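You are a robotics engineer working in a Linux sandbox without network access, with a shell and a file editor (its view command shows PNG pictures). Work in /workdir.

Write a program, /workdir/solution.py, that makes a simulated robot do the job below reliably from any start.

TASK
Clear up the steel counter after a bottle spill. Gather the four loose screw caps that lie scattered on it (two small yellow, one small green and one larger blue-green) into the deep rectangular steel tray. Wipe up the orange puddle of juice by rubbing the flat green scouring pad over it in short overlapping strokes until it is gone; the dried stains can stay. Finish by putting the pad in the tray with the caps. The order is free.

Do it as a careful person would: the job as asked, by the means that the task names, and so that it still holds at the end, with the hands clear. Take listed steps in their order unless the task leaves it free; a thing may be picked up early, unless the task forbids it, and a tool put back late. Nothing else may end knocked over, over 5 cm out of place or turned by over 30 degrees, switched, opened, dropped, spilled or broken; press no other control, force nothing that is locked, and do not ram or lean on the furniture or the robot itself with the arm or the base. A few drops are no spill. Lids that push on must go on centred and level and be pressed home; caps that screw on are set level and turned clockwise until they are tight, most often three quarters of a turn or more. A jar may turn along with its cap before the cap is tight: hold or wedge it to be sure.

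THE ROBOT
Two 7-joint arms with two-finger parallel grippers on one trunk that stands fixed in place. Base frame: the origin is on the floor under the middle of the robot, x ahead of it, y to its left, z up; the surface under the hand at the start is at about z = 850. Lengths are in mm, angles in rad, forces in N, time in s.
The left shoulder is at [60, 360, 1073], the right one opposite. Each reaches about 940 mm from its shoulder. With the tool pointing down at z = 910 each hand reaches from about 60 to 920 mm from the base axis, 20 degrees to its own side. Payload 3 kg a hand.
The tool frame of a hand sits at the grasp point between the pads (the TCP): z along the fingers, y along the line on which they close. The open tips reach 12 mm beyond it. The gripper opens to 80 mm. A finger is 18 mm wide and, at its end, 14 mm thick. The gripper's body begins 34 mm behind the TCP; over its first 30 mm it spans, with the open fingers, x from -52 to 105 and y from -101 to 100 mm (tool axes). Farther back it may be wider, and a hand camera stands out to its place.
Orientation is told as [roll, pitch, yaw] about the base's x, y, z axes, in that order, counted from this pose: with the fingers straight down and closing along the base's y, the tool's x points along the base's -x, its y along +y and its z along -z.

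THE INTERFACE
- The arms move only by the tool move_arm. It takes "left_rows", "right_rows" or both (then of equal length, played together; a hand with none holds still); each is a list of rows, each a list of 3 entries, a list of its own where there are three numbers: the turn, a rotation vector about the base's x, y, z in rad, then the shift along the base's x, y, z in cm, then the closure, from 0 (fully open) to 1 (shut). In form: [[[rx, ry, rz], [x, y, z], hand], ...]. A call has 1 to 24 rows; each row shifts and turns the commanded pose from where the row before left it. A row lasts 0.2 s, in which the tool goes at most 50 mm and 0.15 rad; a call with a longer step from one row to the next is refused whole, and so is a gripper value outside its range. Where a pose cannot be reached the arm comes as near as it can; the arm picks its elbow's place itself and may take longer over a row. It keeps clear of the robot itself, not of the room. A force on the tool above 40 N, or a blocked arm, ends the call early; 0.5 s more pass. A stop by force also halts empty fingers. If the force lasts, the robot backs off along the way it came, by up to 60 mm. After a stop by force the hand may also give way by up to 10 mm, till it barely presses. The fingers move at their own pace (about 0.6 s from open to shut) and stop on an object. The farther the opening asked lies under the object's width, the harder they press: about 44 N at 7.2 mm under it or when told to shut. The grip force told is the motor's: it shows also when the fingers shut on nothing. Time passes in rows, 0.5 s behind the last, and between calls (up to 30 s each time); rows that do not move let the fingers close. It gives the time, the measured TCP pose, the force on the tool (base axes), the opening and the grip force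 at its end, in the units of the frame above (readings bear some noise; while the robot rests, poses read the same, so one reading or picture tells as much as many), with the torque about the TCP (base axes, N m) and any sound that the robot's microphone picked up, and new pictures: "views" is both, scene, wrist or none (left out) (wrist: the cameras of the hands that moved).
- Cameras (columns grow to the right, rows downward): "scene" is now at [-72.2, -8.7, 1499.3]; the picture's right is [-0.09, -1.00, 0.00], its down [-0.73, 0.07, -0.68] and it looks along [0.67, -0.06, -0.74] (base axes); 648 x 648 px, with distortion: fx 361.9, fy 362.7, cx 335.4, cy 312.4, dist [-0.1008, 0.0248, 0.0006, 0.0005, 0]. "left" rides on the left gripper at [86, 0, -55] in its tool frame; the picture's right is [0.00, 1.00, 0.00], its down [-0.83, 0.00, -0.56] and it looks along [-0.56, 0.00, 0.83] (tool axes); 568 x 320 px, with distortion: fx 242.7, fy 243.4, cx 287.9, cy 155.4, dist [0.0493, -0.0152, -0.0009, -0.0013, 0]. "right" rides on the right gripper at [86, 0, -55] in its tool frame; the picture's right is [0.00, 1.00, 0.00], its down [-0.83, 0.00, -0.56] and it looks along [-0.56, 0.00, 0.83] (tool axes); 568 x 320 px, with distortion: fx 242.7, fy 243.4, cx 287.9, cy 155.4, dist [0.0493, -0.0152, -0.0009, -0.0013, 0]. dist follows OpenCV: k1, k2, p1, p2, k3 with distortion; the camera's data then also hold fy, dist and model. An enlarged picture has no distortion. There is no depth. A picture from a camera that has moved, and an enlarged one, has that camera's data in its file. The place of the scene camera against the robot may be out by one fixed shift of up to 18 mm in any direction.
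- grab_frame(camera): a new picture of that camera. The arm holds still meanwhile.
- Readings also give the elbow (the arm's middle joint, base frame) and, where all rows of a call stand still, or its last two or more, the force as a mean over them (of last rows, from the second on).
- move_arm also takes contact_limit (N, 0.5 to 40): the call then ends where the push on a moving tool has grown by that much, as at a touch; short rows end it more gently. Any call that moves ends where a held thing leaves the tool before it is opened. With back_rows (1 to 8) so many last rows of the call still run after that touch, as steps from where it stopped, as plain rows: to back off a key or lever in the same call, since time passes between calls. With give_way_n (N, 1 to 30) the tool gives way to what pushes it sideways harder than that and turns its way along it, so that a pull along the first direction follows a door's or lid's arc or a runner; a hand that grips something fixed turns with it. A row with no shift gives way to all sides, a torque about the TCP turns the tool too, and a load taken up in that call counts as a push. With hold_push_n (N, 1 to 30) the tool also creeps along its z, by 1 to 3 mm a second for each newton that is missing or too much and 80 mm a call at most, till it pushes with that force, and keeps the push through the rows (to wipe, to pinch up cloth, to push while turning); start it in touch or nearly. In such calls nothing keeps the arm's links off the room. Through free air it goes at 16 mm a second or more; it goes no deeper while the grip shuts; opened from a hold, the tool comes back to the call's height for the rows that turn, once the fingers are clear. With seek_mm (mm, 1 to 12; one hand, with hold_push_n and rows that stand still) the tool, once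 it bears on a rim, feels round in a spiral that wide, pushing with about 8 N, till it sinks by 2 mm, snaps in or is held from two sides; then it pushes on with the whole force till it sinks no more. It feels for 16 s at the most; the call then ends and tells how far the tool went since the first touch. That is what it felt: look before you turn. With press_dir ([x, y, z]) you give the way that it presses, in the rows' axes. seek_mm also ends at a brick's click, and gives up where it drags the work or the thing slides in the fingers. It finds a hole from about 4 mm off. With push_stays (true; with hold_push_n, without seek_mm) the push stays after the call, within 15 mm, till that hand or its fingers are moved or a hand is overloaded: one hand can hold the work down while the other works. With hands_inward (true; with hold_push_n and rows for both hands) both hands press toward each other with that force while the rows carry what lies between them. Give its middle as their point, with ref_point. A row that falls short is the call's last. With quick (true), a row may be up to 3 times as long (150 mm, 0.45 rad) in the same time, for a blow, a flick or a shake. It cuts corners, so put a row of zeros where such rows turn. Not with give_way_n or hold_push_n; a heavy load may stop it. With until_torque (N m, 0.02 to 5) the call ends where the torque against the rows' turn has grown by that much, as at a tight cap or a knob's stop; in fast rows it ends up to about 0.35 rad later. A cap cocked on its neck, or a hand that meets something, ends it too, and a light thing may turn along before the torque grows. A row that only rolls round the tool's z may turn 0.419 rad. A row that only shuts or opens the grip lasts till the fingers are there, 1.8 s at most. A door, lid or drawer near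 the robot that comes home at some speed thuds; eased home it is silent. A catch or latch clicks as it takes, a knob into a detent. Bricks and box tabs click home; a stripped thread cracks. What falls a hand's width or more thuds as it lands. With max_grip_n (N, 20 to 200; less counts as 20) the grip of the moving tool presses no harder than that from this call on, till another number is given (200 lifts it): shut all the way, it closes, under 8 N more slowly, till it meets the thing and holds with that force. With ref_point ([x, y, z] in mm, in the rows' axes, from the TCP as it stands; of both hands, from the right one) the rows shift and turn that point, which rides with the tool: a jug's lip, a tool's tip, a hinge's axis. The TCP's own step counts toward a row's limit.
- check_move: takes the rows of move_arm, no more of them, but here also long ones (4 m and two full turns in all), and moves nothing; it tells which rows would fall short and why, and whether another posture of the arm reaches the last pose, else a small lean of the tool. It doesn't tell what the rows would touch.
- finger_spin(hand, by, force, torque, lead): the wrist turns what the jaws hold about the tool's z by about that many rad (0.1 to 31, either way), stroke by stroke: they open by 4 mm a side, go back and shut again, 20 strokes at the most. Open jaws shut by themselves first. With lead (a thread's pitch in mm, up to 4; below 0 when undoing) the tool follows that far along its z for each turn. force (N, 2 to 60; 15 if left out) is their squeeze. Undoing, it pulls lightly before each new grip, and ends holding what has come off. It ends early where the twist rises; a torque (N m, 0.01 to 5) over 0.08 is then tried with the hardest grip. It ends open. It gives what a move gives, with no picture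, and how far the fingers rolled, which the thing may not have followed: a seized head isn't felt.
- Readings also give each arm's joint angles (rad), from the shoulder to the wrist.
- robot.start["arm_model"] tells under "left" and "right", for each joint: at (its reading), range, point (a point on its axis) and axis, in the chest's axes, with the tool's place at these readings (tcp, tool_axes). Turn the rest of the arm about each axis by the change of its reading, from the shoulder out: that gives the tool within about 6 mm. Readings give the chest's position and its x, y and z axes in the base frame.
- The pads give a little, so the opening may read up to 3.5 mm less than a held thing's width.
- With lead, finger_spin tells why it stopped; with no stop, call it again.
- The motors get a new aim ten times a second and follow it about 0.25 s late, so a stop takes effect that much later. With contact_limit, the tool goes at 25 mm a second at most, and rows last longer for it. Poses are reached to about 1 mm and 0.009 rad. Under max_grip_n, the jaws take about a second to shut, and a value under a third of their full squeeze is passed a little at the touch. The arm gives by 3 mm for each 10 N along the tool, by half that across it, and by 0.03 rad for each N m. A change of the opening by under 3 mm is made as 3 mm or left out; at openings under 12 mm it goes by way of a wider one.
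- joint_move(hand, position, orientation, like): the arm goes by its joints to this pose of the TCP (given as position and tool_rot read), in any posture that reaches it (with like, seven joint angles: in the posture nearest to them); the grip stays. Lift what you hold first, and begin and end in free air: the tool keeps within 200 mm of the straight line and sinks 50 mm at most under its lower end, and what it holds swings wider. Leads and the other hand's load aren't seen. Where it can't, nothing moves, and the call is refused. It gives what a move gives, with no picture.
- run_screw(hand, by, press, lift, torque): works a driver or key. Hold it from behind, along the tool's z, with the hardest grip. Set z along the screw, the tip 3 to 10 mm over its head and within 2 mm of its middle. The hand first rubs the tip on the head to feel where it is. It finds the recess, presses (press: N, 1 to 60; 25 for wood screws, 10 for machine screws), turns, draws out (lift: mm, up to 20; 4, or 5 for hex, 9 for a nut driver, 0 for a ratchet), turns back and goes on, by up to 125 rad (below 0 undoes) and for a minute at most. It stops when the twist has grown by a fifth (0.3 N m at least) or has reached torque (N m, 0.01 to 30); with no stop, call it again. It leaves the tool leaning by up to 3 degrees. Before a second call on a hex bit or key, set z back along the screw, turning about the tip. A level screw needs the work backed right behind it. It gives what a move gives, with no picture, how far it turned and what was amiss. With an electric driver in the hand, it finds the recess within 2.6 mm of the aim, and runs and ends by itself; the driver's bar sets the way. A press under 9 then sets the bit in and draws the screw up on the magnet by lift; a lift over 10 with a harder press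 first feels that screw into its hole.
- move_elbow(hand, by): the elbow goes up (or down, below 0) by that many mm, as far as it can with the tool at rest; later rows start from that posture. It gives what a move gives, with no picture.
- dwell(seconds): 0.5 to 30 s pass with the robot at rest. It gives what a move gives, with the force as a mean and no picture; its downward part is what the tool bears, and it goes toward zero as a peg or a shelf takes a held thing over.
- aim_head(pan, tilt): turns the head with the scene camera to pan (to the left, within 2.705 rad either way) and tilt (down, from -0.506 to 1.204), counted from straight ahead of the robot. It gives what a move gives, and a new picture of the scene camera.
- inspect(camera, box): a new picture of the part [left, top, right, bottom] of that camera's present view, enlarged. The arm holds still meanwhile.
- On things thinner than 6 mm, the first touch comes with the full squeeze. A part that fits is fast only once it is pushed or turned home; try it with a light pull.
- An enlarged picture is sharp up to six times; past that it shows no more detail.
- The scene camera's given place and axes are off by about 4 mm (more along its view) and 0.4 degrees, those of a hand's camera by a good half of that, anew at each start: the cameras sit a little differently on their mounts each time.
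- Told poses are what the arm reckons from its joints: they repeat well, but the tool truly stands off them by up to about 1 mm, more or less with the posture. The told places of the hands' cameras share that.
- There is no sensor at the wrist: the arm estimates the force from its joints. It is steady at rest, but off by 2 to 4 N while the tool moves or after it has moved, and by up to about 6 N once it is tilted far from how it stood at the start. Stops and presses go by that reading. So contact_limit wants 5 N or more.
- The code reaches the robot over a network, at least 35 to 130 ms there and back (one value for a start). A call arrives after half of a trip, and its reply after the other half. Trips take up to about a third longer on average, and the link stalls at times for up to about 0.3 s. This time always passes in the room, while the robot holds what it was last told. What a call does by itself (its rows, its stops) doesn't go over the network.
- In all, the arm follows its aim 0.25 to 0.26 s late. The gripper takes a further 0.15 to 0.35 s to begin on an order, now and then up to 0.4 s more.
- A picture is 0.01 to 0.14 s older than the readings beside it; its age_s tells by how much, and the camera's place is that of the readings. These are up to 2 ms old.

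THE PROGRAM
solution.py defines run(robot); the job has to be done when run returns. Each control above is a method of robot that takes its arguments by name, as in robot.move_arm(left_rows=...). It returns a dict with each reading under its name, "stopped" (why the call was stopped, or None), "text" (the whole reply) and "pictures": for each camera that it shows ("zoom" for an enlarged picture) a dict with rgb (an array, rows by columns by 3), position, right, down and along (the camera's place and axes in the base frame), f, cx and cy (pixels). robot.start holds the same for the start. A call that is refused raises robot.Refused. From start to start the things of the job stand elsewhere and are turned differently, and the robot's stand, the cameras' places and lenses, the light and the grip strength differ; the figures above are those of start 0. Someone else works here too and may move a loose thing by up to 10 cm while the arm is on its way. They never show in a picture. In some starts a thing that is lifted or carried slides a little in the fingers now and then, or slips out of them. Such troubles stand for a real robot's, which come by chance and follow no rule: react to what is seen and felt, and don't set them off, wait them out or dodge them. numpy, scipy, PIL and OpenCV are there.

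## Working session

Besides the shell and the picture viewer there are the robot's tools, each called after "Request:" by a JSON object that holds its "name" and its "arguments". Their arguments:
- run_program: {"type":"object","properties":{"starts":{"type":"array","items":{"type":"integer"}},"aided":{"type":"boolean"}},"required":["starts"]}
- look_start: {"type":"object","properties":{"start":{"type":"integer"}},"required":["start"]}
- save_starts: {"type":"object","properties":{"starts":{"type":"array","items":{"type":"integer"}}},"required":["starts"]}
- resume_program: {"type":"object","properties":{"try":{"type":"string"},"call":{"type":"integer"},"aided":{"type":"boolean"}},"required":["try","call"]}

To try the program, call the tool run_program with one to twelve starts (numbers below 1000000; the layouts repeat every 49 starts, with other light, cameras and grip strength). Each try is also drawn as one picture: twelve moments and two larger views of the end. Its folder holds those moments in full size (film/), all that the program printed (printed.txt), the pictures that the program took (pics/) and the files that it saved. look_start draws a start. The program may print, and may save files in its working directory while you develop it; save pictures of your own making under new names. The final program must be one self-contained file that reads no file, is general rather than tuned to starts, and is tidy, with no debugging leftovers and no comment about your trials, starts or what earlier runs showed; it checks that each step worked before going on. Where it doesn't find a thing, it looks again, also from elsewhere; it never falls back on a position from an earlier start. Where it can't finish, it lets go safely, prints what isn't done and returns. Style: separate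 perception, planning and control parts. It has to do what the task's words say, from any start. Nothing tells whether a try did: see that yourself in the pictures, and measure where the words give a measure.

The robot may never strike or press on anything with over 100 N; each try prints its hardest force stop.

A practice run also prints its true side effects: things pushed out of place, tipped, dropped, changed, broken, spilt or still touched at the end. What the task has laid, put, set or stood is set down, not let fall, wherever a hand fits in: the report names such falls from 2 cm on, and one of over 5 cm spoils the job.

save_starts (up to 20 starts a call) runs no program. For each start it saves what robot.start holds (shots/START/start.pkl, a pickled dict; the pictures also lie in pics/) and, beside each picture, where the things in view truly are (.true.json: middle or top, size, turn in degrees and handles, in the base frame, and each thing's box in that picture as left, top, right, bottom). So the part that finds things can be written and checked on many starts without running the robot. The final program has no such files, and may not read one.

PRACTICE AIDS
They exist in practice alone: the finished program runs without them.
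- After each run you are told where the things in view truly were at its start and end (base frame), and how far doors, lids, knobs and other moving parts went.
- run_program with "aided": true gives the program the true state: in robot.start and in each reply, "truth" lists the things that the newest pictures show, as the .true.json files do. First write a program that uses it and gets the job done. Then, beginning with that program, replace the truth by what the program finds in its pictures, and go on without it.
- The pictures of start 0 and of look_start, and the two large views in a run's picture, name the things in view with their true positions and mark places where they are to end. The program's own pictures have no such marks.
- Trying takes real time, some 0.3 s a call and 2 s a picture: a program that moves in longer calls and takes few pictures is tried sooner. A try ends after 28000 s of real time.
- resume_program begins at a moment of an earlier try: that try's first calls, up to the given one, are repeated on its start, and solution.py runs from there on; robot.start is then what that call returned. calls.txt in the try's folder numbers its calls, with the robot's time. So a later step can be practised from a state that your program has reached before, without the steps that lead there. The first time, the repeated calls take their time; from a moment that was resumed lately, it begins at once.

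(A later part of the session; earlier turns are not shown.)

```bash
cd /workdir; cat src/p0_head.py src/p1_perception.py
```

```text
"""Clear a counter after a spill: caps into the tray, puddle wiped up, pad into the tray.

Lengths are in mm, angles in rad and forces in N, in the robot's base frame.
The file has four parts: geometry, perception, planning and control.
"""
import contextlib
import itertools
import math
from dataclasses import dataclass, replace

import cv2
import numpy as np
from scipy.optimize import minimize
from scipy.spatial.transform import Rotation

COUNTER_Z = 850.0
WORK_AREA = ((200.0, 900.0), (-720.0, 480.0))

TRAY_HALF = np.array([162.5, 132.5])
TRAY_CORNER = 35.0
RIM_WIDTH = 15.0
RIM_Z = COUNTER_Z + 100.0
TRAY_FLOOR_Z = COUNTER_Z + 3.0
WALL_TAPER = 10.0

PAD_SIZE = np.array([146.0, 97.0])
PAD_THICKNESS = 9.0

FINGER_REACH = 12.0
FULL_OPENING = 80.0
FINGERS_DOWN = np.diag([-1.0, 1.0, -1.0])


@dataclass(frozen=True)
class CapKind:
    """free_skirt is how much of the cap's thin lower edge a grasp leaves untouched."""
    colour: str
    radius: float
    height: float
    free_skirt: float
    count: int


CAP_KINDS = (
    CapKind("yellow", 13.5, 11.0, 3.5, 2),
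    CapKind("green", 13.5, 11.0, 3.5, 1),
    CapKind("teal", 24.0, 22.0, 8.0, 1),
)


# --------------------------------------------------------------------------- geometry

def turn2(angle):
    c, s = math.cos(angle), math.sin(angle)
    return np.array([[c, -s], [s, c]])


def at_height(xy, z):
    xy = np.asarray(xy, float)
    return np.concatenate([xy, np.full(xy.shape[:-1] + (1,), float(z))], axis=-1)


def distance(a, b):
    return float(np.linalg.norm(np.asarray(a, float) - b))


def wrap(angle, period=2 * math.pi):
    return (angle + period / 2) % period - period / 2


def box_points(xs, ys, zs):
    return np.stack(np.meshgrid(xs, ys, zs, indexing="ij"), -1).reshape(-1, 3).astype(float)


def in_work_area(xy):
    return all(low < value < high for value, (low, high) in zip(xy, WORK_AREA))


def tool_axes(yaw, lean):
    """Fingers down, turned by yaw, then leant towards the hand camera's side."""
    c, s = math.cos(lean), math.sin(lean)
    turn = np.eye(3)
    turn[:2, :2] = turn2(yaw)
    return turn @ np.array([[c, 0.0, -s], [0.0, 1.0, 0.0], [s, 0.0, c]]) @ FINGERS_DOWN


@dataclass(frozen=True)
class Pose:
    position: np.ndarray
    yaw: float = 0.0
    lean: float = 0.0

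    @property
    def axes(self):
        return tool_axes(self.yaw, self.lean)

    def to_base(self, tool_points):
        return self.position + np.asarray(tool_points, float) @ self.axes.T

    def backed_to(self, z):
        """The pose drawn back along the fingers until the TCP is at height z."""
        along = self.axes[:, 2]
        return replace(self, position=self.position + along * (z - self.position[2]) / along[2])

    def at_z(self, z):
        return replace(self, position=at_height(self.position[:2], z))

    def shifted(self, xy):
        return replace(self, position=self.position + at_height(xy, 0.0))


@dataclass(frozen=True)
class Tray:
    xy: np.ndarray
    yaw: float

    def to_base(self, local):
        return self.xy + np.asarray(local, float) @ turn2(self.yaw).T

    def to_local(self, xy):
        return (np.asarray(xy, float) - self.xy) @ turn2(self.yaw)

    def outside_by(self, xy, inset=0.0):
        """Signed distance from the rim's outer edge, drawn in by inset; negative inside."""
        corner = max(TRAY_CORNER - inset, 20.0)
        q = np.abs(self.to_local(xy)) - (TRAY_HALF - inset - corner)
        return np.linalg.norm(np.maximum(q, 0), axis=-1) + np.minimum(q.max(-1), 0) - corner

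    def holds(self, xy):
        return bool(self.outside_by(xy, RIM_WIDTH + WALL_TAPER) < 0)

    def shift_from(self, other):
        """How far the rim lies from the other tray's rim, at the most."""
        swing = abs(wrap(self.yaw - other.yaw, math.pi)) * TRAY_HALF[0]
        return distance(self.xy, other.xy) + swing


@dataclass(frozen=True)
class Cap:
    kind: CapKind
    xy: np.ndarray
    fit: float = 1.0
    sightings: int = 1

    def same_as(self, other):
        return self.kind == other.kind and distance(self.xy, other.xy) < 1.7 * self.kind.radius


def of_kind(caps, kind):
    return [cap for cap in caps if cap.kind == kind]


@dataclass(frozen=True)
class Pad:
    xy: np.ndarray
    yaw: float
    fit: float = 1.0


@dataclass(frozen=True)
class Puddle:
    outline: np.ndarray
    xy: np.ndarray
    area: float


# ------------------------------------------------------------------------- perception

# Hue range in degrees and least saturation, after white balance.
COLOURS = {
    "yellow": (37.0, 58.0, 0.52),
    "green": (100.0, 150.0, 0.28),
    "teal": (162.0, 198.0, 0.33),
    "orange": (24.0, 36.0, 0.27),
}
# Glare makes a cap's top pale, but leaves it at least this chroma.
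GLARE_CHROMA = {"yellow": 0.25, "green": 0.038, "teal": 0.05}
JUICE_HUE = 29.0
JUICE_TINT = 0.06


class View:
    """One picture with its camera model; hidden lists point clouds that block the sight."""

    def __init__(self, picture, hidden=()):
        self.position = np.array(picture["position"], float)
        self.axes = np.array([picture[key] for key in ("right", "down", "along")], float)
        self.focal = np.array([picture["f"], picture.get("fy", picture["f"])], float)
        self.centre = np.array([picture["cx"], picture["cy"]], float)
        self.dist = np.array(picture.get("dist", np.zeros(5)), float)
        rgb = self._balanced(np.asarray(picture["rgb"], np.float32) / 255)
        self.rgb = cv2.GaussianBlur(rgb, (0, 0), 0.7)
        self.hsv = cv2.cvtColor(self.rgb, cv2.COLOR_RGB2HSV)
        self.log_grey = np.log(rgb.mean(2) + 0.05)
        self.clear = np.ones(rgb.shape[:2], np.uint8)
        for cloud in hidden:
            self._hide(cloud)

    @staticmethod
    def _balanced(rgb):
        pixels = rgb[::3, ::3].reshape(-1, 3)
        top, low = pixels.max(1), pixels.min(1)
        grey = pixels[(top - low < 0.25 * top) & (top > 0.15) & (top < 0.9)]
        if len(grey) < 100:
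            return rgb
        return rgb / np.median(grey / grey.mean(1, keepdims=True), 0)

    def _hide(self, cloud):
        local = (cloud - self.position) @ self.axes.T
        local = local[local[:, 2] > 5.0]
        if len(local) >= 3:
            pixels = np.clip(self.centre + self.focal * local[:, :2] / local[:, 2:], -9e3, 9e3)
            cv2.fillConvexPoly(self.clear, cv2.convexHull(pixels.astype(np.int32)), 0)

    def project(self, points):
        """Pixels of base points; those far outside the lens's field land off the picture."""
        local = (np.asarray(points, float) - self.position) @ self.axes.T
        depth = np.maximum(local[..., 2], 1e-3)
        x, y = local[..., 0] / depth, local[..., 1] / depth
        r2 = x * x + y * y
        k1, k2, p1, p2, k3 = self.dist
        gain = 1 + r2 * (k1 + r2 * (k2 + r2 * k3))
        bent = np.stack([x * gain + 2 * p1 * x * y + p2 * (r2 + 2 * x * x),
                         y * gain + 2 * p2 * x * y + p1 * (r2 + 2 * y * y)], -1)
        return np.where((r2 < 3.0)[..., None], self.centre + self.focal * bent, -1e3)

    def cast(self, pixels, z):
        """The xy places where the pixels' rays meet the level plane at z."""
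        pixels = (np.asarray(pixels, float).reshape(-1, 1, 2) - self.centre) / self.focal
        rays = at_height(cv2.undistortPoints(pixels, np.eye(3), self.dist)[:, 0], 1.0) @ self.axes
        reach = (z - self.position[2]) / np.minimum(rays[:, 2:], -1e-3)
        return self.position[:2] + reach * rays[:, :2]

    def plan(self, image, centre, half, z, step):
        """The image as seen from above on the plane at z (rows: x), and where it is valid."""
        ticks = np.arange(-round(half / step), round(half / step) + 1) * step
        grid = np.stack(np.meshgrid(ticks, ticks, indexing="ij"), -1) + centre
        pixels = self.project(at_height(grid, z)).astype(np.float32)
        patch = cv2.remap(image.astype(np.float32), pixels, None, cv2.INTER_LINEAR,
                          borderMode=cv2.BORDER_REPLICATE)
        return patch, cv2.remap(self.clear, pixels, None, cv2.INTER_NEAREST), grid

    def shows(self, xy, half, z=COUNTER_Z):
        return bool(self.plan(self.clear, xy, half, z, half / 4)[1].all())

    def mask(self, colour, with_glare=False):
        low, high, saturation = COLOURS[colour]
        hue, sat, value = cv2.split(self.hsv)
        vivid = sat > saturation
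        if with_glare:
            vivid |= (sat > 0.4 * saturation) & (sat * value > GLARE_CHROMA[colour])
        mask = (hue > low) & (hue < high) & vivid & (value > 0.06)
        return mask.astype(np.uint8) & self.clear


@dataclass(frozen=True)
class Blob:
    mask: np.ndarray
    outline: np.ndarray
    area: float
    xy: np.ndarray


def find_blobs(view, mask, z):
    """The mask's connected patches, measured on the level plane at z."""
    mask = cv2.medianBlur(mask, 3)
    contours, _ = cv2.findContours(mask, cv2.RETR_EXTERNAL, cv2.CHAIN_APPROX_NONE)
    blobs = []
    for contour in contours:
        if cv2.contourArea(contour) < 12:
            continue
        outline = view.cast(contour, z).astype(np.float32)
        moments = cv2.moments(outline)
        if moments["m00"] < 1:
            continue
        xy = np.array([moments["m10"], moments["m01"]]) / moments["m00"]
        if in_work_area(xy):
            filled = cv2.drawContours(np.zeros_like(mask), [contour], -1, 1, -1)
            blobs.append(Blob(filled, outline, moments["m00"], xy))
    return blobs


def fit_caps(view, blob, kind, count):
    """Fit so many round tops to a blob, by their edges that face away from the camera."""
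    step, ring = 0.5, 4.0
    top_z, top_radius = COUNTER_Z + kind.height, kind.radius - 1.0
    chroma = view.rgb - view.rgb.mean(2, keepdims=True)
    colour = np.median(chroma[blob.mask > 0], 0)
    likeness = np.clip(chroma @ colour / (0.7 * colour @ colour), 0, 1)
    patch, valid, grid = view.plan(likeness, blob.xy, 2.2 * kind.radius + 8, top_z, step)
    size = round((kind.radius + ring) / step)
    offsets = (np.moveaxis(np.indices((2 * size + 1,) * 2), 0, -1) - size) * step
    radius = np.linalg.norm(offsets, axis=-1)
    towards = view.position[:2] - blob.xy
    far_side = offsets @ towards < 0.2 * radius * np.linalg.norm(towards)
    inside = (radius < top_radius) & (radius > top_radius - 2 * ring)
    outside = (radius > top_radius) & (radius < top_radius + ring) & far_side
    template = (inside / inside.sum() - outside / outside.sum()).astype(np.float32)
    scores = cv2.filter2D(patch * valid, -1, template, borderType=cv2.BORDER_CONSTANT)
    peaks = scores >= cv2.dilate(scores, np.ones((9, 9), np.uint8))
    caps = []
    for _ in range(count):
        best = np.unravel_index((scores * peaks).argmax(), scores.shape)
        caps.append(Cap(kind, grid[best], float(scores[best] * peaks[best])))
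        peaks &= np.linalg.norm(grid - grid[best], axis=-1) > 1.8 * kind.radius
    return caps


def find_caps(view):
    """Everything in the view that has a cap's colour, size and round top, best fit first."""
    found = []
    for kind, with_glare in itertools.product(CAP_KINDS, (False, True)):
        middle_z = COUNTER_Z + kind.height / 2
        for blob in find_blobs(view, view.mask(kind.colour, with_glare), middle_z):
            slant = distance(blob.xy, view.position[:2]) / (view.position[2] - middle_z)
            expected = kind.radius * (math.pi * kind.radius + 2 * kind.height * slant)
            share = blob.area / expected
            if 0.3 < share < 0.9 + kind.count:
                fitted = fit_caps(view, blob, kind, kind.count if share > 1.3 else 1)
                found += [cap for cap in fitted if cap.fit > (0.7 if with_glare else 0.35)]
    caps = []
    for cap in sorted(found, key=lambda cap: -cap.fit):
        if not any(cap.same_as(other) for other in caps):
            caps.append(cap)
    return caps


def sort_caps(views, tray):
    """The caps in the tray and those outside it; mirror images in its walls are left out.

    A cap that several views show keeps the place that the first of them gives.
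    """
    stored, loose = [], []
    for view in views:
        share = (RIM_Z - COUNTER_Z) / (view.position[2] - COUNTER_Z)
        for cap in find_caps(view):
            sight_at_rim = cap.xy + share * (view.position[:2] - cap.xy)
            through_opening = tray.outside_by(sight_at_rim) < 0
            if through_opening != (tray.outside_by(cap.xy, RIM_WIDTH) < 0):
                continue
            group = stored if through_opening else loose
            for index, other in enumerate(group):
                if cap.same_as(other):
                    group[index] = replace(other, sightings=other.sightings + 1)
                    break
            else:
                group.append(cap)
    return stored, loose


def cap_at_fingers(view, kind, pose, opening):
    """Whether the hand's own camera shows the cap's colour filling much of the open jaws."""
    line = box_points([0], np.linspace(-1, 1, 41) * (opening / 2 - 2), [0])
    columns, rows = view.project(pose.to_base(line)).round().astype(int).T
    return bool(view.mask(kind.colour, with_glare=True)[rows, columns].mean() > 0.35)


def coloured_spots(view, centre, half):
    """Places round centre where something coloured lies on the counter."""
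    coloured = (view.hsv[..., 1] > 0.33) & (view.hsv[..., 2] > 0.1)
    patch, valid, grid = view.plan(coloured, centre, half, COUNTER_Z + 8, 4.0)
    return grid[(patch > 0.5) & (valid > 0)]


def find_pad(view):
    """The pad; its fit tells how well the green patch matches a whole pad lying flat."""
    blobs = find_blobs(view, view.mask("green"), COUNTER_Z + PAD_THICKNESS / 2)
    blobs = [blob for blob in blobs if 0.25 < blob.area / PAD_SIZE.prod() < 1.6]
    if not blobs:
        return None
    blob = max(blobs, key=lambda blob: blob.area)
    xy, size, degrees = cv2.minAreaRect(blob.outline)
    yaw = math.radians(degrees) + (math.pi / 2 if size[0] < size[1] else 0.0)
    size = np.sort(size)[::-1]
    match = np.minimum(size / PAD_SIZE, PAD_SIZE / size).prod()
    return Pad(np.array(xy), yaw, float(match * blob.area / size.prod()))


def pad_lies_at(view, pad):
    """Whether the view shows the pad's green all over that place."""
    top_z = COUNTER_Z + PAD_THICKNESS
    green, valid, grid = view.plan(view.mask("green"), pad.xy, 90.0, top_z, 3.0)
    inside = (np.abs((grid - pad.xy) @ turn2(pad.yaw)) < PAD_SIZE / 2 - 8).all(-1) & (valid > 0)
    return bool(inside.any() and green[inside].mean() > 0.9)


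def find_puddle(view):
    """The patch most like fresh juice: dried stains are redder and duller, wood is longer."""
    best, least = None, 1.0
    for blob in find_blobs(view, view.mask("orange"), COUNTER_Z):
        hue, sat, _ = np.median(view.hsv[blob.mask > 0], 0)
        width, length = sorted(cv2.minAreaRect(blob.outline)[1])
        unlike = abs(hue - JUICE_HUE) / 3.5
        if 800 < blob.area < 12000 and length < 1.8 * width and sat > 0.32 and unlike < least:
            best, least = Puddle(blob.outline[:, :2].astype(float), blob.xy, blob.area), unlike
    return best


def juice_left(view, puddle):
    """Places on and beside the puddle's patch that are still more orange than the bare steel."""
    radius = np.linalg.norm(puddle.outline - puddle.xy, axis=1).max() + 15
    patch, valid, grid = view.plan(view.rgb, puddle.xy, radius + 30, COUNTER_Z, 1.0)
    red, green, blue = cv2.split(cv2.GaussianBlur(patch, (0, 0), 2.0))
    tint = (red - (green + blue) / 2) / ((red + green + blue) / 3 + 0.02)
    near = np.linalg.norm(grid - puddle.xy, axis=-1) < radius
    steel = tint[~near & (valid > 0)]
    if len(steel) == 0:
        return np.empty((0, 2))
    found = ((tint > np.median(steel) + JUICE_TINT) & near & (valid > 0)).astype(np.uint8)
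    return grid[cv2.morphologyEx(found, cv2.MORPH_OPEN, np.ones((3, 3), np.uint8)) > 0]


def rim_outline(inset, spacing=6.0):
    """Points and outward normals round the rim, in the tray's own axes."""
    corner = TRAY_CORNER - inset
    core = TRAY_HALF - TRAY_CORNER
    points, normals = [], []
    signs = np.array([(1, 1), (-1, 1), (-1, -1), (1, -1)])
    for k in range(4):
        start, end = signs[k] * core, signs[(k + 1) % 4] * core
        for angle in (k + np.arange(0, 1, spacing / (corner * math.pi / 2))) * math.pi / 2:
            normals.append(turn2(angle)[:, 0])
            points.append(start + corner * normals[-1])
        for share in np.arange(0, 1, spacing / distance(start, end)):
            normals.append(turn2((k + 1) * math.pi / 2)[:, 0])
            points.append(start + share * (end - start) + corner * normals[-1])
    return np.array(points), np.array(normals)


RIM_INNER, RIM_OUTER = rim_outline(RIM_WIDTH), rim_outline(0.0)


def edge_field(view, centre, half, step, blur):
    """Edges on the rim's plane: signed direction (2 channels), unsigned (2) and validity."""
    patch, valid, _ = view.plan(view.log_grey, centre, half, RIM_Z, step)
    valid = cv2.erode(valid, np.ones((round(3 * blur / step) * 2 + 1,) * 2, np.uint8))
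    gx, gy = np.gradient(cv2.GaussianBlur(patch, (0, 0), blur / step), step)
    scale = valid / np.sqrt(gx * gx + gy * gy + 0.012 ** 2)
    gx, gy = gx * scale, gy * scale
    return np.stack([gx, gy, gx * gx - gy * gy, 2 * gx * gy, valid], -1).astype(np.float32)


def rim_template(yaw):
    """Rim points with their weights on the edge field: the rim is brighter than the inside."""
    points, weights = [], []
    for (places, normals), signed, unsigned in ((RIM_INNER, 1.0, 0.3), (RIM_OUTER, 0.0, 0.6)):
        nx, ny = (normals @ turn2(yaw).T).T
        points.append(places @ turn2(yaw).T)
        weights.append(np.stack([signed * nx, signed * ny, unsigned * (nx * nx - ny * ny),
                                 unsigned * 2 * nx * ny], -1) / len(places))
    return np.concatenate(points), np.concatenate(weights)


def search_tray(view, centre, reach, yaws):
    """The best place of the rim on a coarse grid within reach of centre."""
    step = 3.0
    size = math.ceil(np.linalg.norm(TRAY_HALF) / step)
    span = round(reach / step)
    field = edge_field(view, centre, (size + span) * step, step, 3.0)[..., :4].copy()
    best, best_score = None, -np.inf
    for yaw in yaws:
        points, weights = rim_template(yaw)
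        template = np.zeros((2 * size + 1, 2 * size + 1, 4), np.float32)
        np.add.at(template, tuple((np.round(points / step).astype(int) + size).T), weights)
        scores = cv2.matchTemplate(field, template, cv2.TM_CCORR)
        cell = np.unravel_index(scores.argmax(), scores.shape)
        if scores[cell] > best_score:
            best, best_score = Tray(centre + (np.array(cell) - span) * step, yaw), scores[cell]
    return best


def refine_tray(view, tray):
    """Refine the tray's pose; also gives the strength of the rim's edges and the share seen."""
    half = 235.0
    field = edge_field(view, tray.xy, half, 1.0, 2.0)

    def sample(change):
        points, weights = rim_template(tray.yaw + change[2] / 150)
        cells = (points * (1 + change[3] / 400) + change[:2] + half).astype(np.float32)
        values = np.stack([cv2.remap(channel, cells[None, :, 1], cells[None, :, 0],
                                     cv2.INTER_LINEAR)[0] for channel in channels], -1)
        return (values[:, :4] * weights).sum(), values[:, 4].mean()

    channels = cv2.split(field)
    simplex = np.vstack([np.zeros(4), 3 * np.eye(4)])
    change = minimize(lambda c: 0.001 * c[3] ** 2 - sample(c)[0], simplex[0], method="Nelder-Mead",
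                      options={"initial_simplex": simplex, "xatol": 0.2, "fatol": 1e-3}).x
    score, seen = sample(change)
    fitted = Tray(tray.xy + change[:2], tray.yaw + change[2] / 150)
    return fitted, float(score / max(seen, 0.05)), float(seen)


def find_tray(view, near=None):
    """The tray, looked for round its last pose or else everywhere; None if the rim is unclear."""
    if near is None:
        centre, reach = np.mean(WORK_AREA, axis=1), 420.0
        yaws = np.radians(np.arange(0, 180, 2.0))
    else:
        centre, reach = near.xy, 130.0
        yaws = near.yaw + np.radians(np.arange(-40, 41, 2.0))
    tray, strength, seen = refine_tray(view, search_tray(view, centre, reach, yaws))
    log("tray fit", tray, round(strength, 2), round(seen, 2))
    return tray if strength > 0.6 and seen > 0.35 else None


def find_moved_tray(view, tray):
    """The tray's new pose, if the view shows its rim much better there than at the old one."""
    found = find_tray(view, tray)
    if found is None or found.shift_from(tray) < 15:
        return None
    nearby, old_strength, _ = refine_tray(view, tray)
    stayed = nearby.shift_from(tray) < 12 and old_strength > 0.75 * refine_tray(view, found)[1]
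    return None if stayed else found
```

```bash
cd /workdir; cat src/p2_planning.py
```

```text
# --------------------------------------------------------------------------- planning

TRAVEL_Z = RIM_Z + 45.0
PAD_TRAVEL_Z = RIM_Z + 60.0
PAD_LOOK_Z = RIM_Z + 100.0
PAD_HOVER_Z = COUNTER_Z + 52.0
WRIST_LENGTH = 207.0
MAX_STRETCH = 708.0
EASY_STRETCH = 670.0
CAP_GAP = 13.0
CAP_ROOM = 28.0           # from a cap's middle to the rim, for the hand to fit
MAX_TRAY_SHIFT = 38.0
PINCH_OPENING = 72.0
STROKE_LENGTH = 60.0
STROKE_SPACING = 7.0

HAND_EDGES = box_points([-52, 105], [-101, 101], np.linspace(-34, -124, 10))
HAND_BODY = np.concatenate([
    box_points([-52, 105], np.linspace(-101, 101, 13), np.linspace(-34, -124, 10)),
    box_points(np.linspace(-52, 105, 9), [-101, 101], np.linspace(-34, -124, 10)),
])


def finger_tips(opening):
    ys = opening / 2 + np.array([0.0, 7.0, 14.0])
    return box_points([-9, 0, 9], np.concatenate([ys, -ys]), [FINGER_REACH])


def nearest_gap(points, others):
    if len(others) == 0:
        return math.inf
    return float(np.linalg.norm(points[:, None, :2] - np.asarray(others)[None], axis=-1).min())


def room_beside(pose, tray):
    """The gap between the hand's body and the outside of the tray."""
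    body = pose.to_base(HAND_BODY)
    sideways = tray.outside_by(body[:, :2]) + RIM_WIDTH * (body[:, 2] < RIM_Z - 12)
    above = body[:, 2] - RIM_Z
    return float(np.where(above > 0, np.hypot(np.maximum(sideways, 0), above), sideways).min())


def room_within(pose, tray, shifts=(0.0, 0.0)):
    """The gap between the hand's body and the tray's walls, for each shift of the pose."""
    body = pose.to_base(HAND_EDGES)
    body = body[body[:, 2] < RIM_Z + 15]
    taper = WALL_TAPER * np.clip((RIM_Z - body[:, 2]) / (RIM_Z - COUNTER_Z), 0, 1)
    places = body[:, :2] + np.asarray(shifts)[..., None, :]
    return (-tray.outside_by(places, RIM_WIDTH) - taper).min(-1)


@dataclass(frozen=True)
class Reach:
    """What one arm can reach with its fingers down; outward is +1 for the left, -1 the right."""
    shoulder: np.ndarray
    outward: float

    @property
    def working_yaw(self):
        """The yaw that has the hand's camera on the outer side."""
        return -self.outward * math.pi / 2

    def stretch(self, pose):
        wrist = pose.to_base([0, 0, -WRIST_LENGTH]) - self.shoulder
        return math.hypot(np.linalg.norm(wrist[:2]) - 88.0, wrist[2])

    def yaws(self, xy, base, period):
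        """Those of base + k * period that the last joint allows at xy."""
        dx, dy = xy - self.shoulder[:2]
        middle = math.atan2(dy, dx) - 0.8 * self.outward
        first = middle + wrap(base - middle, period)
        steps = math.ceil(math.pi / period)
        yaws = first + period * np.arange(-steps, steps + 1)
        return yaws[np.abs(yaws - middle) < 2.3]

    def effort(self, pose, from_yaw):
        """A cost for stretching, leaning and turning; infinite out of reach."""
        stretch = max(self.stretch(pose), self.stretch(pose.at_z(PAD_LOOK_Z)) - 10)
        if stretch > MAX_STRETCH:
            return math.inf
        return (0.5 * max(stretch - EASY_STRETCH, 0) + 35 * abs(pose.lean)
                + 3 * abs(pose.yaw - from_yaw))


def cheapest(options):
    cost, choice = min(options, key=lambda option: option[0], default=(math.inf, None))
    return choice if cost < math.inf else None


def plan_look(tray, reach, viewpoint=0):
    """A pose from which the hand's camera sees the counter on its own side of the tray."""
    back, aside, yaw = ((110, 310, 0.35), (-40, 330, 0.9), (190, 400, 0.0))[viewpoint % 3]
    x = min(max(tray.xy[0] - back, 300.0), 600.0)
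    position = np.array([x, tray.xy[1] + aside * reach.outward, COUNTER_Z + 330])
    return Pose(position, -yaw * reach.outward, -0.25)


def plan_look_into(tray, reach):
    """A pose from which the hand's camera sees the whole floor of the tray."""
    return Pose(at_height(tray.xy, COUNTER_Z + 260), reach.working_yaw, -0.3)


def plan_waiting(tray, reach, work_xy):
    """Where an idle hand waits: on its own side, and well away from the other hand's work."""
    pose = plan_look(tray, reach)
    further = max(reach.outward * (work_xy[1] - pose.position[1]) + 300, 0)
    return pose.shifted([0, reach.outward * further])


def plan_cap_grasp(cap, tray, clutter, reach, from_yaw):
    """A grasp that keeps the hand off the tray and the fingers off the cap's neighbours."""
    clutter = [xy for xy in clutter if distance(xy, cap.xy) > cap.kind.radius + 9]
    tips = finger_tips(2 * (cap.kind.radius + CAP_GAP))
    options = []
    for lean, off_centre in itertools.product(np.radians([0, 7, 14, 20]), (0.0, 5.0)):
        for yaw in reach.yaws(cap.xy, tray.yaw, math.radians(10)):
            xy = cap.xy - off_centre * turn2(yaw)[:, 0]
            pose = Pose(at_height(xy, COUNTER_Z + FINGER_REACH + cap.kind.free_skirt), yaw, lean)
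            room = room_beside(pose, tray)
            if room < 2:
                continue
            crowding = 10 - min(nearest_gap(pose.to_base(tips), clutter), 10)
            if lean > 0.2:
                under_camera = pose.to_base([[90, 0, -40]])
                crowding += 0.5 * (25 - min(nearest_gap(under_camera, clutter), 25))
            cost = (reach.effort(pose, from_yaw) + 2 * crowding + 2.2 * off_centre
                    - 1.3 * min(room, 9) - 1.3 * min(room, 16) - 0.2 * min(room, 35))
            options.append((cost, pose))
    return cheapest(options)


def plan_tray_shift(tray, first_xy, xy):
    """The shift that draws the tray off a cap at xy, and keeps it near its first place."""
    local = tray.to_local(xy)
    side = np.argmax(np.abs(local) - TRAY_HALF)
    away = -np.sign(local[side]) * turn2(tray.yaw)[:, side]
    for length in np.arange(CAP_ROOM + 8 - tray.outside_by(xy), 8, -2.0):
        if distance(tray.xy + length * away, first_xy) < MAX_TRAY_SHIFT:
            return length * away
    return None


def plan_tray_push(tray, shift, reach):
    """Where the fingers touch the inside of the wall that leads when the tray is shifted."""
    heading = math.atan2(shift[1], shift[0])
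    away = turn2(heading)[:, 0]
    to_wall = np.abs(away @ turn2(tray.yaw)) @ TRAY_HALF - RIM_WIDTH
    touch = at_height(tray.xy + (to_wall - 11) * away, RIM_Z - FINGER_REACH)
    poses = [Pose(touch, yaw) for yaw in reach.yaws(touch[:2], heading, math.pi)]
    return cheapest((reach.effort(pose.shifted(shift), reach.working_yaw), pose) for pose in poses)


def poses_in_tray(tray, reach, z):
    """Poses at height z in the tray that leave the hand some room, each with that room."""
    places = tray.to_base(box_points(np.arange(-85, 86, 5), np.arange(-60, 61, 5), [0])[:, :2])
    for yaw in reach.yaws(tray.xy, tray.yaw, math.pi / 2):
        for lean in np.radians([0, 6, 12]):
            rooms = room_within(Pose(at_height([0, 0], z), yaw, lean), tray, places)
            for xy, room in zip(places[rooms >= 10], rooms[rooms >= 10]):
                yield Pose(at_height(xy, z), yaw, lean), float(room)


def reaches_tray(tray, reach):
    poses = poses_in_tray(tray, reach, TRAY_FLOOR_Z + FINGER_REACH)
    return any(reach.effort(pose, pose.yaw) < math.inf for pose, _ in poses)


def plan_cap_rest(kind, grasp, tray, stored, reach):
    """Where to set a cap down in the tray, clear of the caps that are there."""
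    tips = finger_tips(2 * kind.radius + CAP_GAP)
    options = []
    for pose, room in poses_in_tray(tray, reach, TRAY_FLOOR_Z + FINGER_REACH):
        gaps = [min(distance(pose.position[:2], cap.xy) - kind.radius,
                    nearest_gap(pose.to_base(tips), [cap.xy])) - cap.kind.radius for cap in stored]
        gap = min(gaps + [16.0])
        aside = np.minimum(np.abs(tray.to_local(pose.position[:2])), 50).sum()
        cost = (reach.effort(pose, grasp.yaw) - 4 * min(room, 14) - 0.2 * min(room, 20)
                - 0.7 * gap - 5 * min(gap - 6, 0) - 0.4 * aside + 10 * abs(pose.lean - grasp.lean))
        options.append((cost, pose))
    return cheapest(options)


def plan_pad_pinch(pad, tray, reach, from_yaw):
    """The fingers stand on the pad near its middle, and close across its short side if they can."""
    room_for = room_within if tray.holds(pad.xy) else room_beside
    options = []
    for (length, width), turn in ((PAD_SIZE, 0.0), (PAD_SIZE[::-1], math.pi / 2)):
        for along, across, skew in box_points(np.linspace(-1, 1, 9) * (length / 2 - 24),
                                              np.linspace(-1, 1, 3) * (width / 2 - 40), [-0.3, 0, 0.3]):
            xy = pad.xy + turn2(pad.yaw + turn) @ [along, across]
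            awry = 0.6 * abs(along) + 1.5 * abs(across) + 50 * abs(skew) + 40 * turn
            for yaw in reach.yaws(xy, pad.yaw + turn + skew, math.pi):
                pose = Pose(at_height(xy, COUNTER_Z + PAD_THICKNESS + FINGER_REACH), yaw)
                room = room_for(pose, tray)
                if room >= 5:
                    options.append((reach.effort(pose, from_yaw) + awry - min(room, 20), pose))
    return cheapest(options)


def plan_pad_carry(start, goal, tray):
    """The poses by which the pad goes to goal: low over the counter unless the tray is between."""
    steps = np.linspace(start.position, goal.position, 12)
    if all(room_beside(replace(goal, position=position), tray) > 2 for position in steps):
        return [goal]
    return [start.at_z(PAD_TRAVEL_Z), goal.at_z(PAD_TRAVEL_Z), goal]


def plan_strokes(points, yaw, tray):
    """A zigzag of short overlapping strokes, along the line of the jaws, that covers points."""
    axes = turn2(yaw + math.pi / 2)
    local = points @ axes
    middle = (local.min(0) + local.max(0)) / 2
    half = np.maximum(np.ptp(local, axis=0) / 2 + 3, [20.0, 12.0])
    length = min(2 * half[0], STROKE_LENGTH)
    count = math.ceil(2 * half[0] / STROKE_LENGTH - 0.3)
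    bands = np.linspace(-1, 1, count) * (half[0] - length / 2) if count > 1 else [0.0]
    lanes = np.linspace(-half[1], half[1], math.ceil(2 * half[1] / STROKE_SPACING) + 1)
    path = []
    for number, band in enumerate(bands):
        for lane in lanes[::(-1) ** number]:
            path.append((band + (-1) ** len(path) * length / 2, lane))
    poses = [Pose(at_height(xy, COUNTER_Z + FINGER_REACH + 4), yaw)
             for xy in (np.array(path) + middle) @ axes.T]
    return [pose for pose in poses if room_beside(pose, tray) > 5]


def plan_pad_aside(puddle, yaw, tray, reach):
    """Where to hold the pad so that the scene camera sees the wiped place."""
    options = []
    for rank, offset in enumerate(([150, -40], [150, 10], [110, 60], [110, -90])):
        pose = Pose(at_height(puddle.xy + offset, PAD_HOVER_Z), yaw)
        if room_beside(pose, tray) > 15:
            options.append((reach.effort(pose, yaw) + 20 * rank, pose))
    return cheapest(options) or Pose(at_height(puddle.xy, PAD_LOOK_Z), yaw)


def plan_pad_rest(tray, stored, reach, from_yaw):
    """Where to lay the pad in the tray: clear of the walls, and over as few caps as it can be."""
    corners = box_points([-1, 1], [-1, 1], [0]) * np.append(PAD_SIZE / 2, 0)
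    options = []
    for pose, room in poses_in_tray(tray, reach, TRAY_FLOOR_Z + FINGER_REACH + 3):
        margin = -tray.outside_by(pose.to_base(corners)[:, :2], RIM_WIDTH + WALL_TAPER).max()
        if margin < 5:
            continue
        cost = reach.effort(pose, from_yaw) - 3 * min(room, 18) - 0.5 * min(margin, 20)
        for cap in stored:
            local = (cap.xy - pose.position[:2]) @ turn2(pose.yaw)
            overlap = max((PAD_SIZE / 2 + cap.kind.radius - np.abs(local)).min(), 0)
            under_fingers = max(cap.kind.radius + 20 - np.linalg.norm(local), 0)
            cost += cap.kind.height * (0.008 * overlap + 0.02 * under_fingers)
        options.append((cost, pose))
    return cheapest(options)
```

```bash
cd /workdir; sed -n 1,330p src/p3_control.py
```

```text
# ---------------------------------------------------------------------------- control

FAST, STEADY, SLOW, GUARDED, CREEP = 45.0, 25.0, 10.0, 7.5, 3.6   # mm per row
CREEP_LENGTH = 21.0
ROW_TURN = 0.13
ROWS_PER_CALL = 24
TOUCH_N = 8.0
TRAY_PUSH_N = 18.0
LEAST_GRIP_N = 5.0
CAP_GRIP_N = 25.0
PAD_GRIP_N = 200.0
PINCH_PUSH_N = (11.0, 13.0, 16.0, 19.0)
WIPE_PUSH_N = 9.0
WIPE_STEP = 15.0
WIPE_PASSES = 4
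LOOK_OPENING = 14.0
JUICE_SPECK = 20          # mm2 of tint that may be mere grain
MAX_SCENE_SHIFT = 45.0
PRISE_TILTS = (0.16, -0.16, 0.16, -0.16)
ATTEMPTS = 8
ROUNDS = 2
HEAD_AIMS = ((-0.1, 0.85), (-0.45, 0.8), (0.3, 0.8))


class StepFailed(Exception):
    """A step did not do what it was meant to; the job looks again and retries."""


class Arm:
    """One arm: its readings, its moves and what it carries."""

    def __init__(self, rig, side):
        self.rig, self.side = rig, side
        start = rig.robot.start
        shoulder = np.add(start["chest position"], start["arm_model"][side]["point"][0])
        self.reach = Reach(shoulder, 1.0 if side == "left" else -1.0)
        self.closure = 1 - self.opening / FULL_OPENING
        self.yaw_hint = 0.0
        self.load = None
        self.picked_at = None

    def reading(self, name):
        return np.array(self.rig.readings[f"{self.side}_{name}"], float)

    @property
    def opening(self):
        return float(self.reading("gripper_width"))

    @property
    def axes(self):
        return Rotation.from_euler("xyz", self.reading("tool_rot")).as_matrix() @ FINGERS_DOWN

    @property
    def pose(self):
        _, pitch, yaw = self.reading("tool_rot")
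        return Pose(self.reading("position"), self.yaw_hint + wrap(yaw - self.yaw_hint), -pitch)

    @property
    def holds_load(self):
        """Whether the jaws press on something as wide as what they are meant to hold."""
        if self.reading("grip_force") < LEAST_GRIP_N:
            return False
        if isinstance(self.load, Cap):
            return 0.5 * self.load.kind.height < self.opening < 2 * self.load.kind.radius + 6
        return self.load is not None and 1.5 < self.opening < 4 * PAD_THICKNESS

    def check_load(self):
        if not self.holds_load:
            raise StepFailed(f"the {self.side} hand does not hold its load")

    def set_opening(self, opening):
        """The opening that the next rows ask for."""
        self.closure = 1 - min(opening, FULL_OPENING) / FULL_OPENING

    def rows(self, legs):
        """Rows along straight legs, each a pose and the step per row."""
        rows, last, axes = [], self.pose, self.axes
        for pose, step in legs:
            turn = math.hypot(pose.yaw - last.yaw, pose.lean - last.lean)
            shift = pose.position - last.position
            count = max(1, math.ceil(np.linalg.norm(shift) / step), math.ceil(turn / ROW_TURN))
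            for share in np.arange(1, count + 1) / count:
                between = tool_axes(last.yaw + share * (pose.yaw - last.yaw),
                                    last.lean + share * (pose.lean - last.lean))
                turn_vector = Rotation.from_matrix(between @ axes.T).as_rotvec()
                turn_vector *= min(1.0, 1.1 * ROW_TURN / max(np.linalg.norm(turn_vector), 1e-9))
                rows.append([turn_vector.tolist(), (shift / count / 10).tolist(), self.closure])
                axes = Rotation.from_rotvec(turn_vector).as_matrix() @ axes
            last = pose
        return rows

    def still_rows(self, count):
        return [[[0.0] * 3, [0.0] * 3, self.closure]] * count

    def move(self, legs, **options):
        """Follow the legs; the hand must end at the last pose."""
        stopped = self.rig.play({self: self.rows(legs)}, **options)
        if stopped or distance(self.pose.position, legs[-1][0].position) > 15:
            raise StepFailed(f"the {self.side} hand did not arrive ({stopped or 'out of reach'})")

    def feel_to(self, pose):
        """Move until pose or a light touch, slowly at the end; gives how far above pose it ends."""
        legs = [(pose, CREEP)]
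        back = self.pose.position - pose.position
        if np.linalg.norm(back) > 2 * CREEP_LENGTH:
            nearly = pose.position + CREEP_LENGTH * back / np.linalg.norm(back)
            legs.insert(0, (replace(pose, position=nearly), GUARDED))
        self.rig.play({self: self.rows(legs)}, contact_limit=TOUCH_N)
        return self.pose.position[2] - pose.position[2]

    def grip(self, opening, rows=2, **options):
        self.set_opening(opening)
        self.rig.play({self: self.still_rows(rows)}, **options)

    def take(self, load, place):
        self.load, self.picked_at = load, place
        self.check_load()

    def release(self):
        self.grip(PINCH_OPENING if isinstance(self.load, Pad) else self.opening + CAP_GAP + 1)
        self.load = None

    def prise(self, tilt, depth):
        """Tilt the hand sideways and sink by depth at the most, until it touches."""
        tilting = [(self.axes[:, 0] * tilt / 2).tolist(), [0.0] * 3, self.closure]
        sinking = [[0.0] * 3, [0.0, 0.0, -CREEP / 10], self.closure]
        self.rig.play({self: [tilting] * 2 + [sinking] * round(depth / CREEP)}, contact_limit=TOUCH_N)

    def occluders(self, own_camera):
        """Point clouds whose hulls cover the parts of this arm that a camera may see."""
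        pose, half = self.pose, self.opening / 2
        finger = np.concatenate([box_points([-13, 13], [half - 4, half + 20], [15, -5]),
                                 box_points([-13, 13], [half + 6, half + 32], [-34])])
        parts = [finger, finger * [1, -1, 1]]
        if isinstance(self.load, Pad):
            parts.append(box_points([-70, 70], [-52, 52], [32, -8]))
        elif self.load is not None:
            parts.append(box_points([-half - 5, half + 5], [-half, half], [18, -12]))
        if own_camera:
            return [pose.to_base(part) for part in parts]
        parts += [box_points([-35, 35], [-104, 104], [-34, -100]),
                  box_points([-52, 105], [-22, 22], [-34, -100])]
        ball = box_points([-60, 60], [-60, 60], [-60, 60])
        joints = [self.reach.shoulder, self.reading("elbow"),
                  *pose.to_base([[0, 0, -WRIST_LENGTH], [0, 0, -150.0]])]
        links = [np.concatenate([a + ball, b + ball]) for a, b in zip(joints, joints[1:])]
        return [pose.to_base(part) for part in parts] + links


class Rig:
    """The robot: plays rows, and keeps the newest readings and pictures."""

    def __init__(self, robot):
        self.robot = robot
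        self.readings = dict(robot.start)
        self.pictures = robot.start["pictures"]
        self.arms = [Arm(self, "left"), Arm(self, "right")]
        self.scene_shift = np.zeros(3)

    def call(self, control, **arguments):
        try:
            return getattr(self.robot, control)(**arguments)
        except self.robot.Refused as refusal:
            raise StepFailed(f"{control} was refused ({refusal})") from refusal

    def play(self, rows_by_arm, views=None, **options):
        """Play the arms' rows together; gives the reason if they were stopped."""
        count = max(len(rows) for rows in rows_by_arm.values())
        padded = {arm: rows + arm.still_rows(count - len(rows)) for arm, rows in rows_by_arm.items()}
        for first in range(0, count, ROWS_PER_CALL):
            last = first + ROWS_PER_CALL
            arguments = {f"{arm.side}_rows": rows[first:last] for arm, rows in padded.items()}
            if views and last >= count:
                arguments["views"] = views
            reply = self.call("move_arm", **arguments, **options)
            self.readings.update(reply)
            self.pictures = reply.get("pictures") or {}
            for arm, rows in padded.items():
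                arm.yaw_hint += sum(row[0][2] for row in rows[first:last]) / 2
                arm.yaw_hint = arm.pose.yaw
                log_move(self, arm, reply, options)
            if reply["stopped"]:
                return reply["stopped"]
        return None

    def aim_head(self, pan, tilt):
        self.pictures = self.call("aim_head", pan=pan, tilt=tilt)["pictures"]

    def correct_scene(self, offset):
        """Shift the scene camera's given place by offset, if that is plausible; gives the shift."""
        shift = at_height(offset, 0.0)
        if np.linalg.norm(self.scene_shift + shift) > MAX_SCENE_SHIFT:
            return np.zeros(3)
        self.scene_shift += shift
        return shift

    def view(self, camera):
        """The camera's view as things now stand."""
        if camera not in self.pictures:
            self.pictures = {**self.pictures, **self.call("grab_frame", camera=camera)["pictures"]}
        return self._view(self.pictures[camera], camera)

    def scene_close_up(self, xy, half):
        """An enlarged view from the scene camera of the counter round xy."""
        scene = self.view("scene")
        square = box_points([-half, half], [-half, half], [0])
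        corners = scene.project(at_height(xy, COUNTER_Z) + square)
        size = np.array(scene.clear.shape[::-1])
        box = [*np.clip(corners.min(0), 0, size - 20), *np.clip(corners.max(0), 20, size)]
        reply = self.call("inspect", camera="scene", box=[int(edge) for edge in box])
        return self._view(reply["pictures"]["zoom"], "scene")

    def _view(self, picture, camera):
        if camera == "scene":
            picture = {**picture, "position": picture["position"] + self.scene_shift}
        hidden = [cloud for arm in self.arms for cloud in arm.occluders(arm.side == camera)]
        return View(picture, hidden)


class Job:
    """The whole job: what is known of the counter, and the steps that change it."""

    def __init__(self, robot):
        self.rig = Rig(robot)
        self.tray = self.pad = self.puddle = None
        self.tray_home = None
        self.stored, self.loose, self.setbacks = [], [], []
        self.wiped = False
        self.surveyed = False
        self.failed_pinches = 0
        self.viewpoint = 0

    # Looking.

    def spot_tray(self):
        """A rough pose of the tray from the scene camera, turning the head if it has to."""
        for aim in (None,) + HEAD_AIMS:
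            if aim:
                self.rig.aim_head(*aim)
            scene = self.rig.view("scene")
            self.note_puddle(find_puddle(scene))
            tray = (self.tray and find_tray(scene, self.tray)) or find_tray(scene)
            if tray:
                self.note_tray(tray)
                return scene
        raise StepFailed("the tray is not in sight")

    def raise_hands(self):
        """Bring both hands high up, one on each side of the tray."""
        rows = {}
        for arm in self.rig.arms:
            arm.set_opening(LOOK_OPENING)
            rows[arm] = arm.rows(self.legs_to(arm, plan_look(self.tray, arm.reach, self.viewpoint)))
        self.rig.play(rows, views="both")

    def look_into_tray(self):
        """The view of a hand's camera straight down into the tray."""
        looks = {arm: plan_look_into(self.tray, arm.reach) for arm in self.rig.arms}
        arm = min(looks, key=lambda arm: arm.reach.stretch(looks[arm]))
        self.make_way(arm, self.tray.xy)
        arm.set_opening(FULL_OPENING)
        arm.move(self.legs_to(arm, looks[arm]), views="wrist")
        return self.rig.view(arm.side)

    def survey(self):
        """Find everything anew: from both sides of the tray, from the head and from above."""
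        if self.tray is None:
            self.spot_tray()
        self.raise_hands()
        sides = [self.rig.view(arm.side) for arm in self.rig.arms]
        scene = self.spot_tray()
        above = self.look_into_tray()
        tray = find_tray(above, self.tray)
        if tray:
            scene.position += self.rig.correct_scene(tray.xy - self.tray.xy)
            self.note_tray(tray)
        views = sides + [scene, above]
        self.note_caps(sort_caps([above], self.tray)[0], sort_caps(views, self.tray)[1])
        self.pad = max(filter(None, map(find_pad, views)), key=lambda pad: pad.fit, default=None)
        for view in sides + [scene]:
            self.note_puddle(find_puddle(view))
        self.surveyed = True
        log("survey", self.tray, "stored", self.stored, "loose", self.loose, self.pad, self.puddle and self.puddle.xy, self.rig.scene_shift)

    def follow_tray(self):
        """Check the tray with the scene camera; tells whether it has been moved."""
        moved = find_moved_tray(self.rig.view("scene"), self.tray)
        if moved:
            log("TRAY MOVED", moved)
            self.note_tray(moved)
        return moved is not None

    def note_tray(self, tray):
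        """The caps in the tray go along with it."""
        if self.tray:
            tray = replace(tray, yaw=self.tray.yaw + wrap(tray.yaw - self.tray.yaw, math.pi))
            self.stored = [replace(cap, xy=tray.to_base(self.tray.to_local(cap.xy)))
                           for cap in self.stored]
        self.tray = tray

    def note_caps(self, in_tray, loose):
        """A cap that was set in the tray counts as there, unless two cameras see it outside."""
        stored = []
        for kind in CAP_KINDS:
            inside = max(of_kind(in_tray, kind), of_kind(self.stored, kind), key=len)
            outside = sum(cap.sightings > 1 for cap in of_kind(loose, kind))
            stored += inside[:max(kind.count - outside, 0)]
        self.stored, self.loose = stored, loose

    def note_puddle(self, puddle):
        """Keep the newest sight of the puddle that shows about all of it."""
        known = self.puddle
        if puddle and (known is None or (distance(puddle.xy, known.xy) < 60
                                         and puddle.area > 0.85 * known.area)):
            self.puddle = puddle

    def lacking(self, kind):
        return kind.count - len(of_kind(self.stored, kind))

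    @property
    def pad_stored(self):
        return bool(self.pad and self.tray and self.tray.holds(self.pad.xy))

    # Moving about.

    def way_up(self, pose, z=TRAVEL_Z):
        """The pose at height z by which a hand leaves pose, or comes to it."""
        return pose.at_z(z) if self.tray.holds(pose.position[:2]) else pose.backed_to(z)

    def legs_to(self, arm, pose, travel_z=TRAVEL_Z):
```

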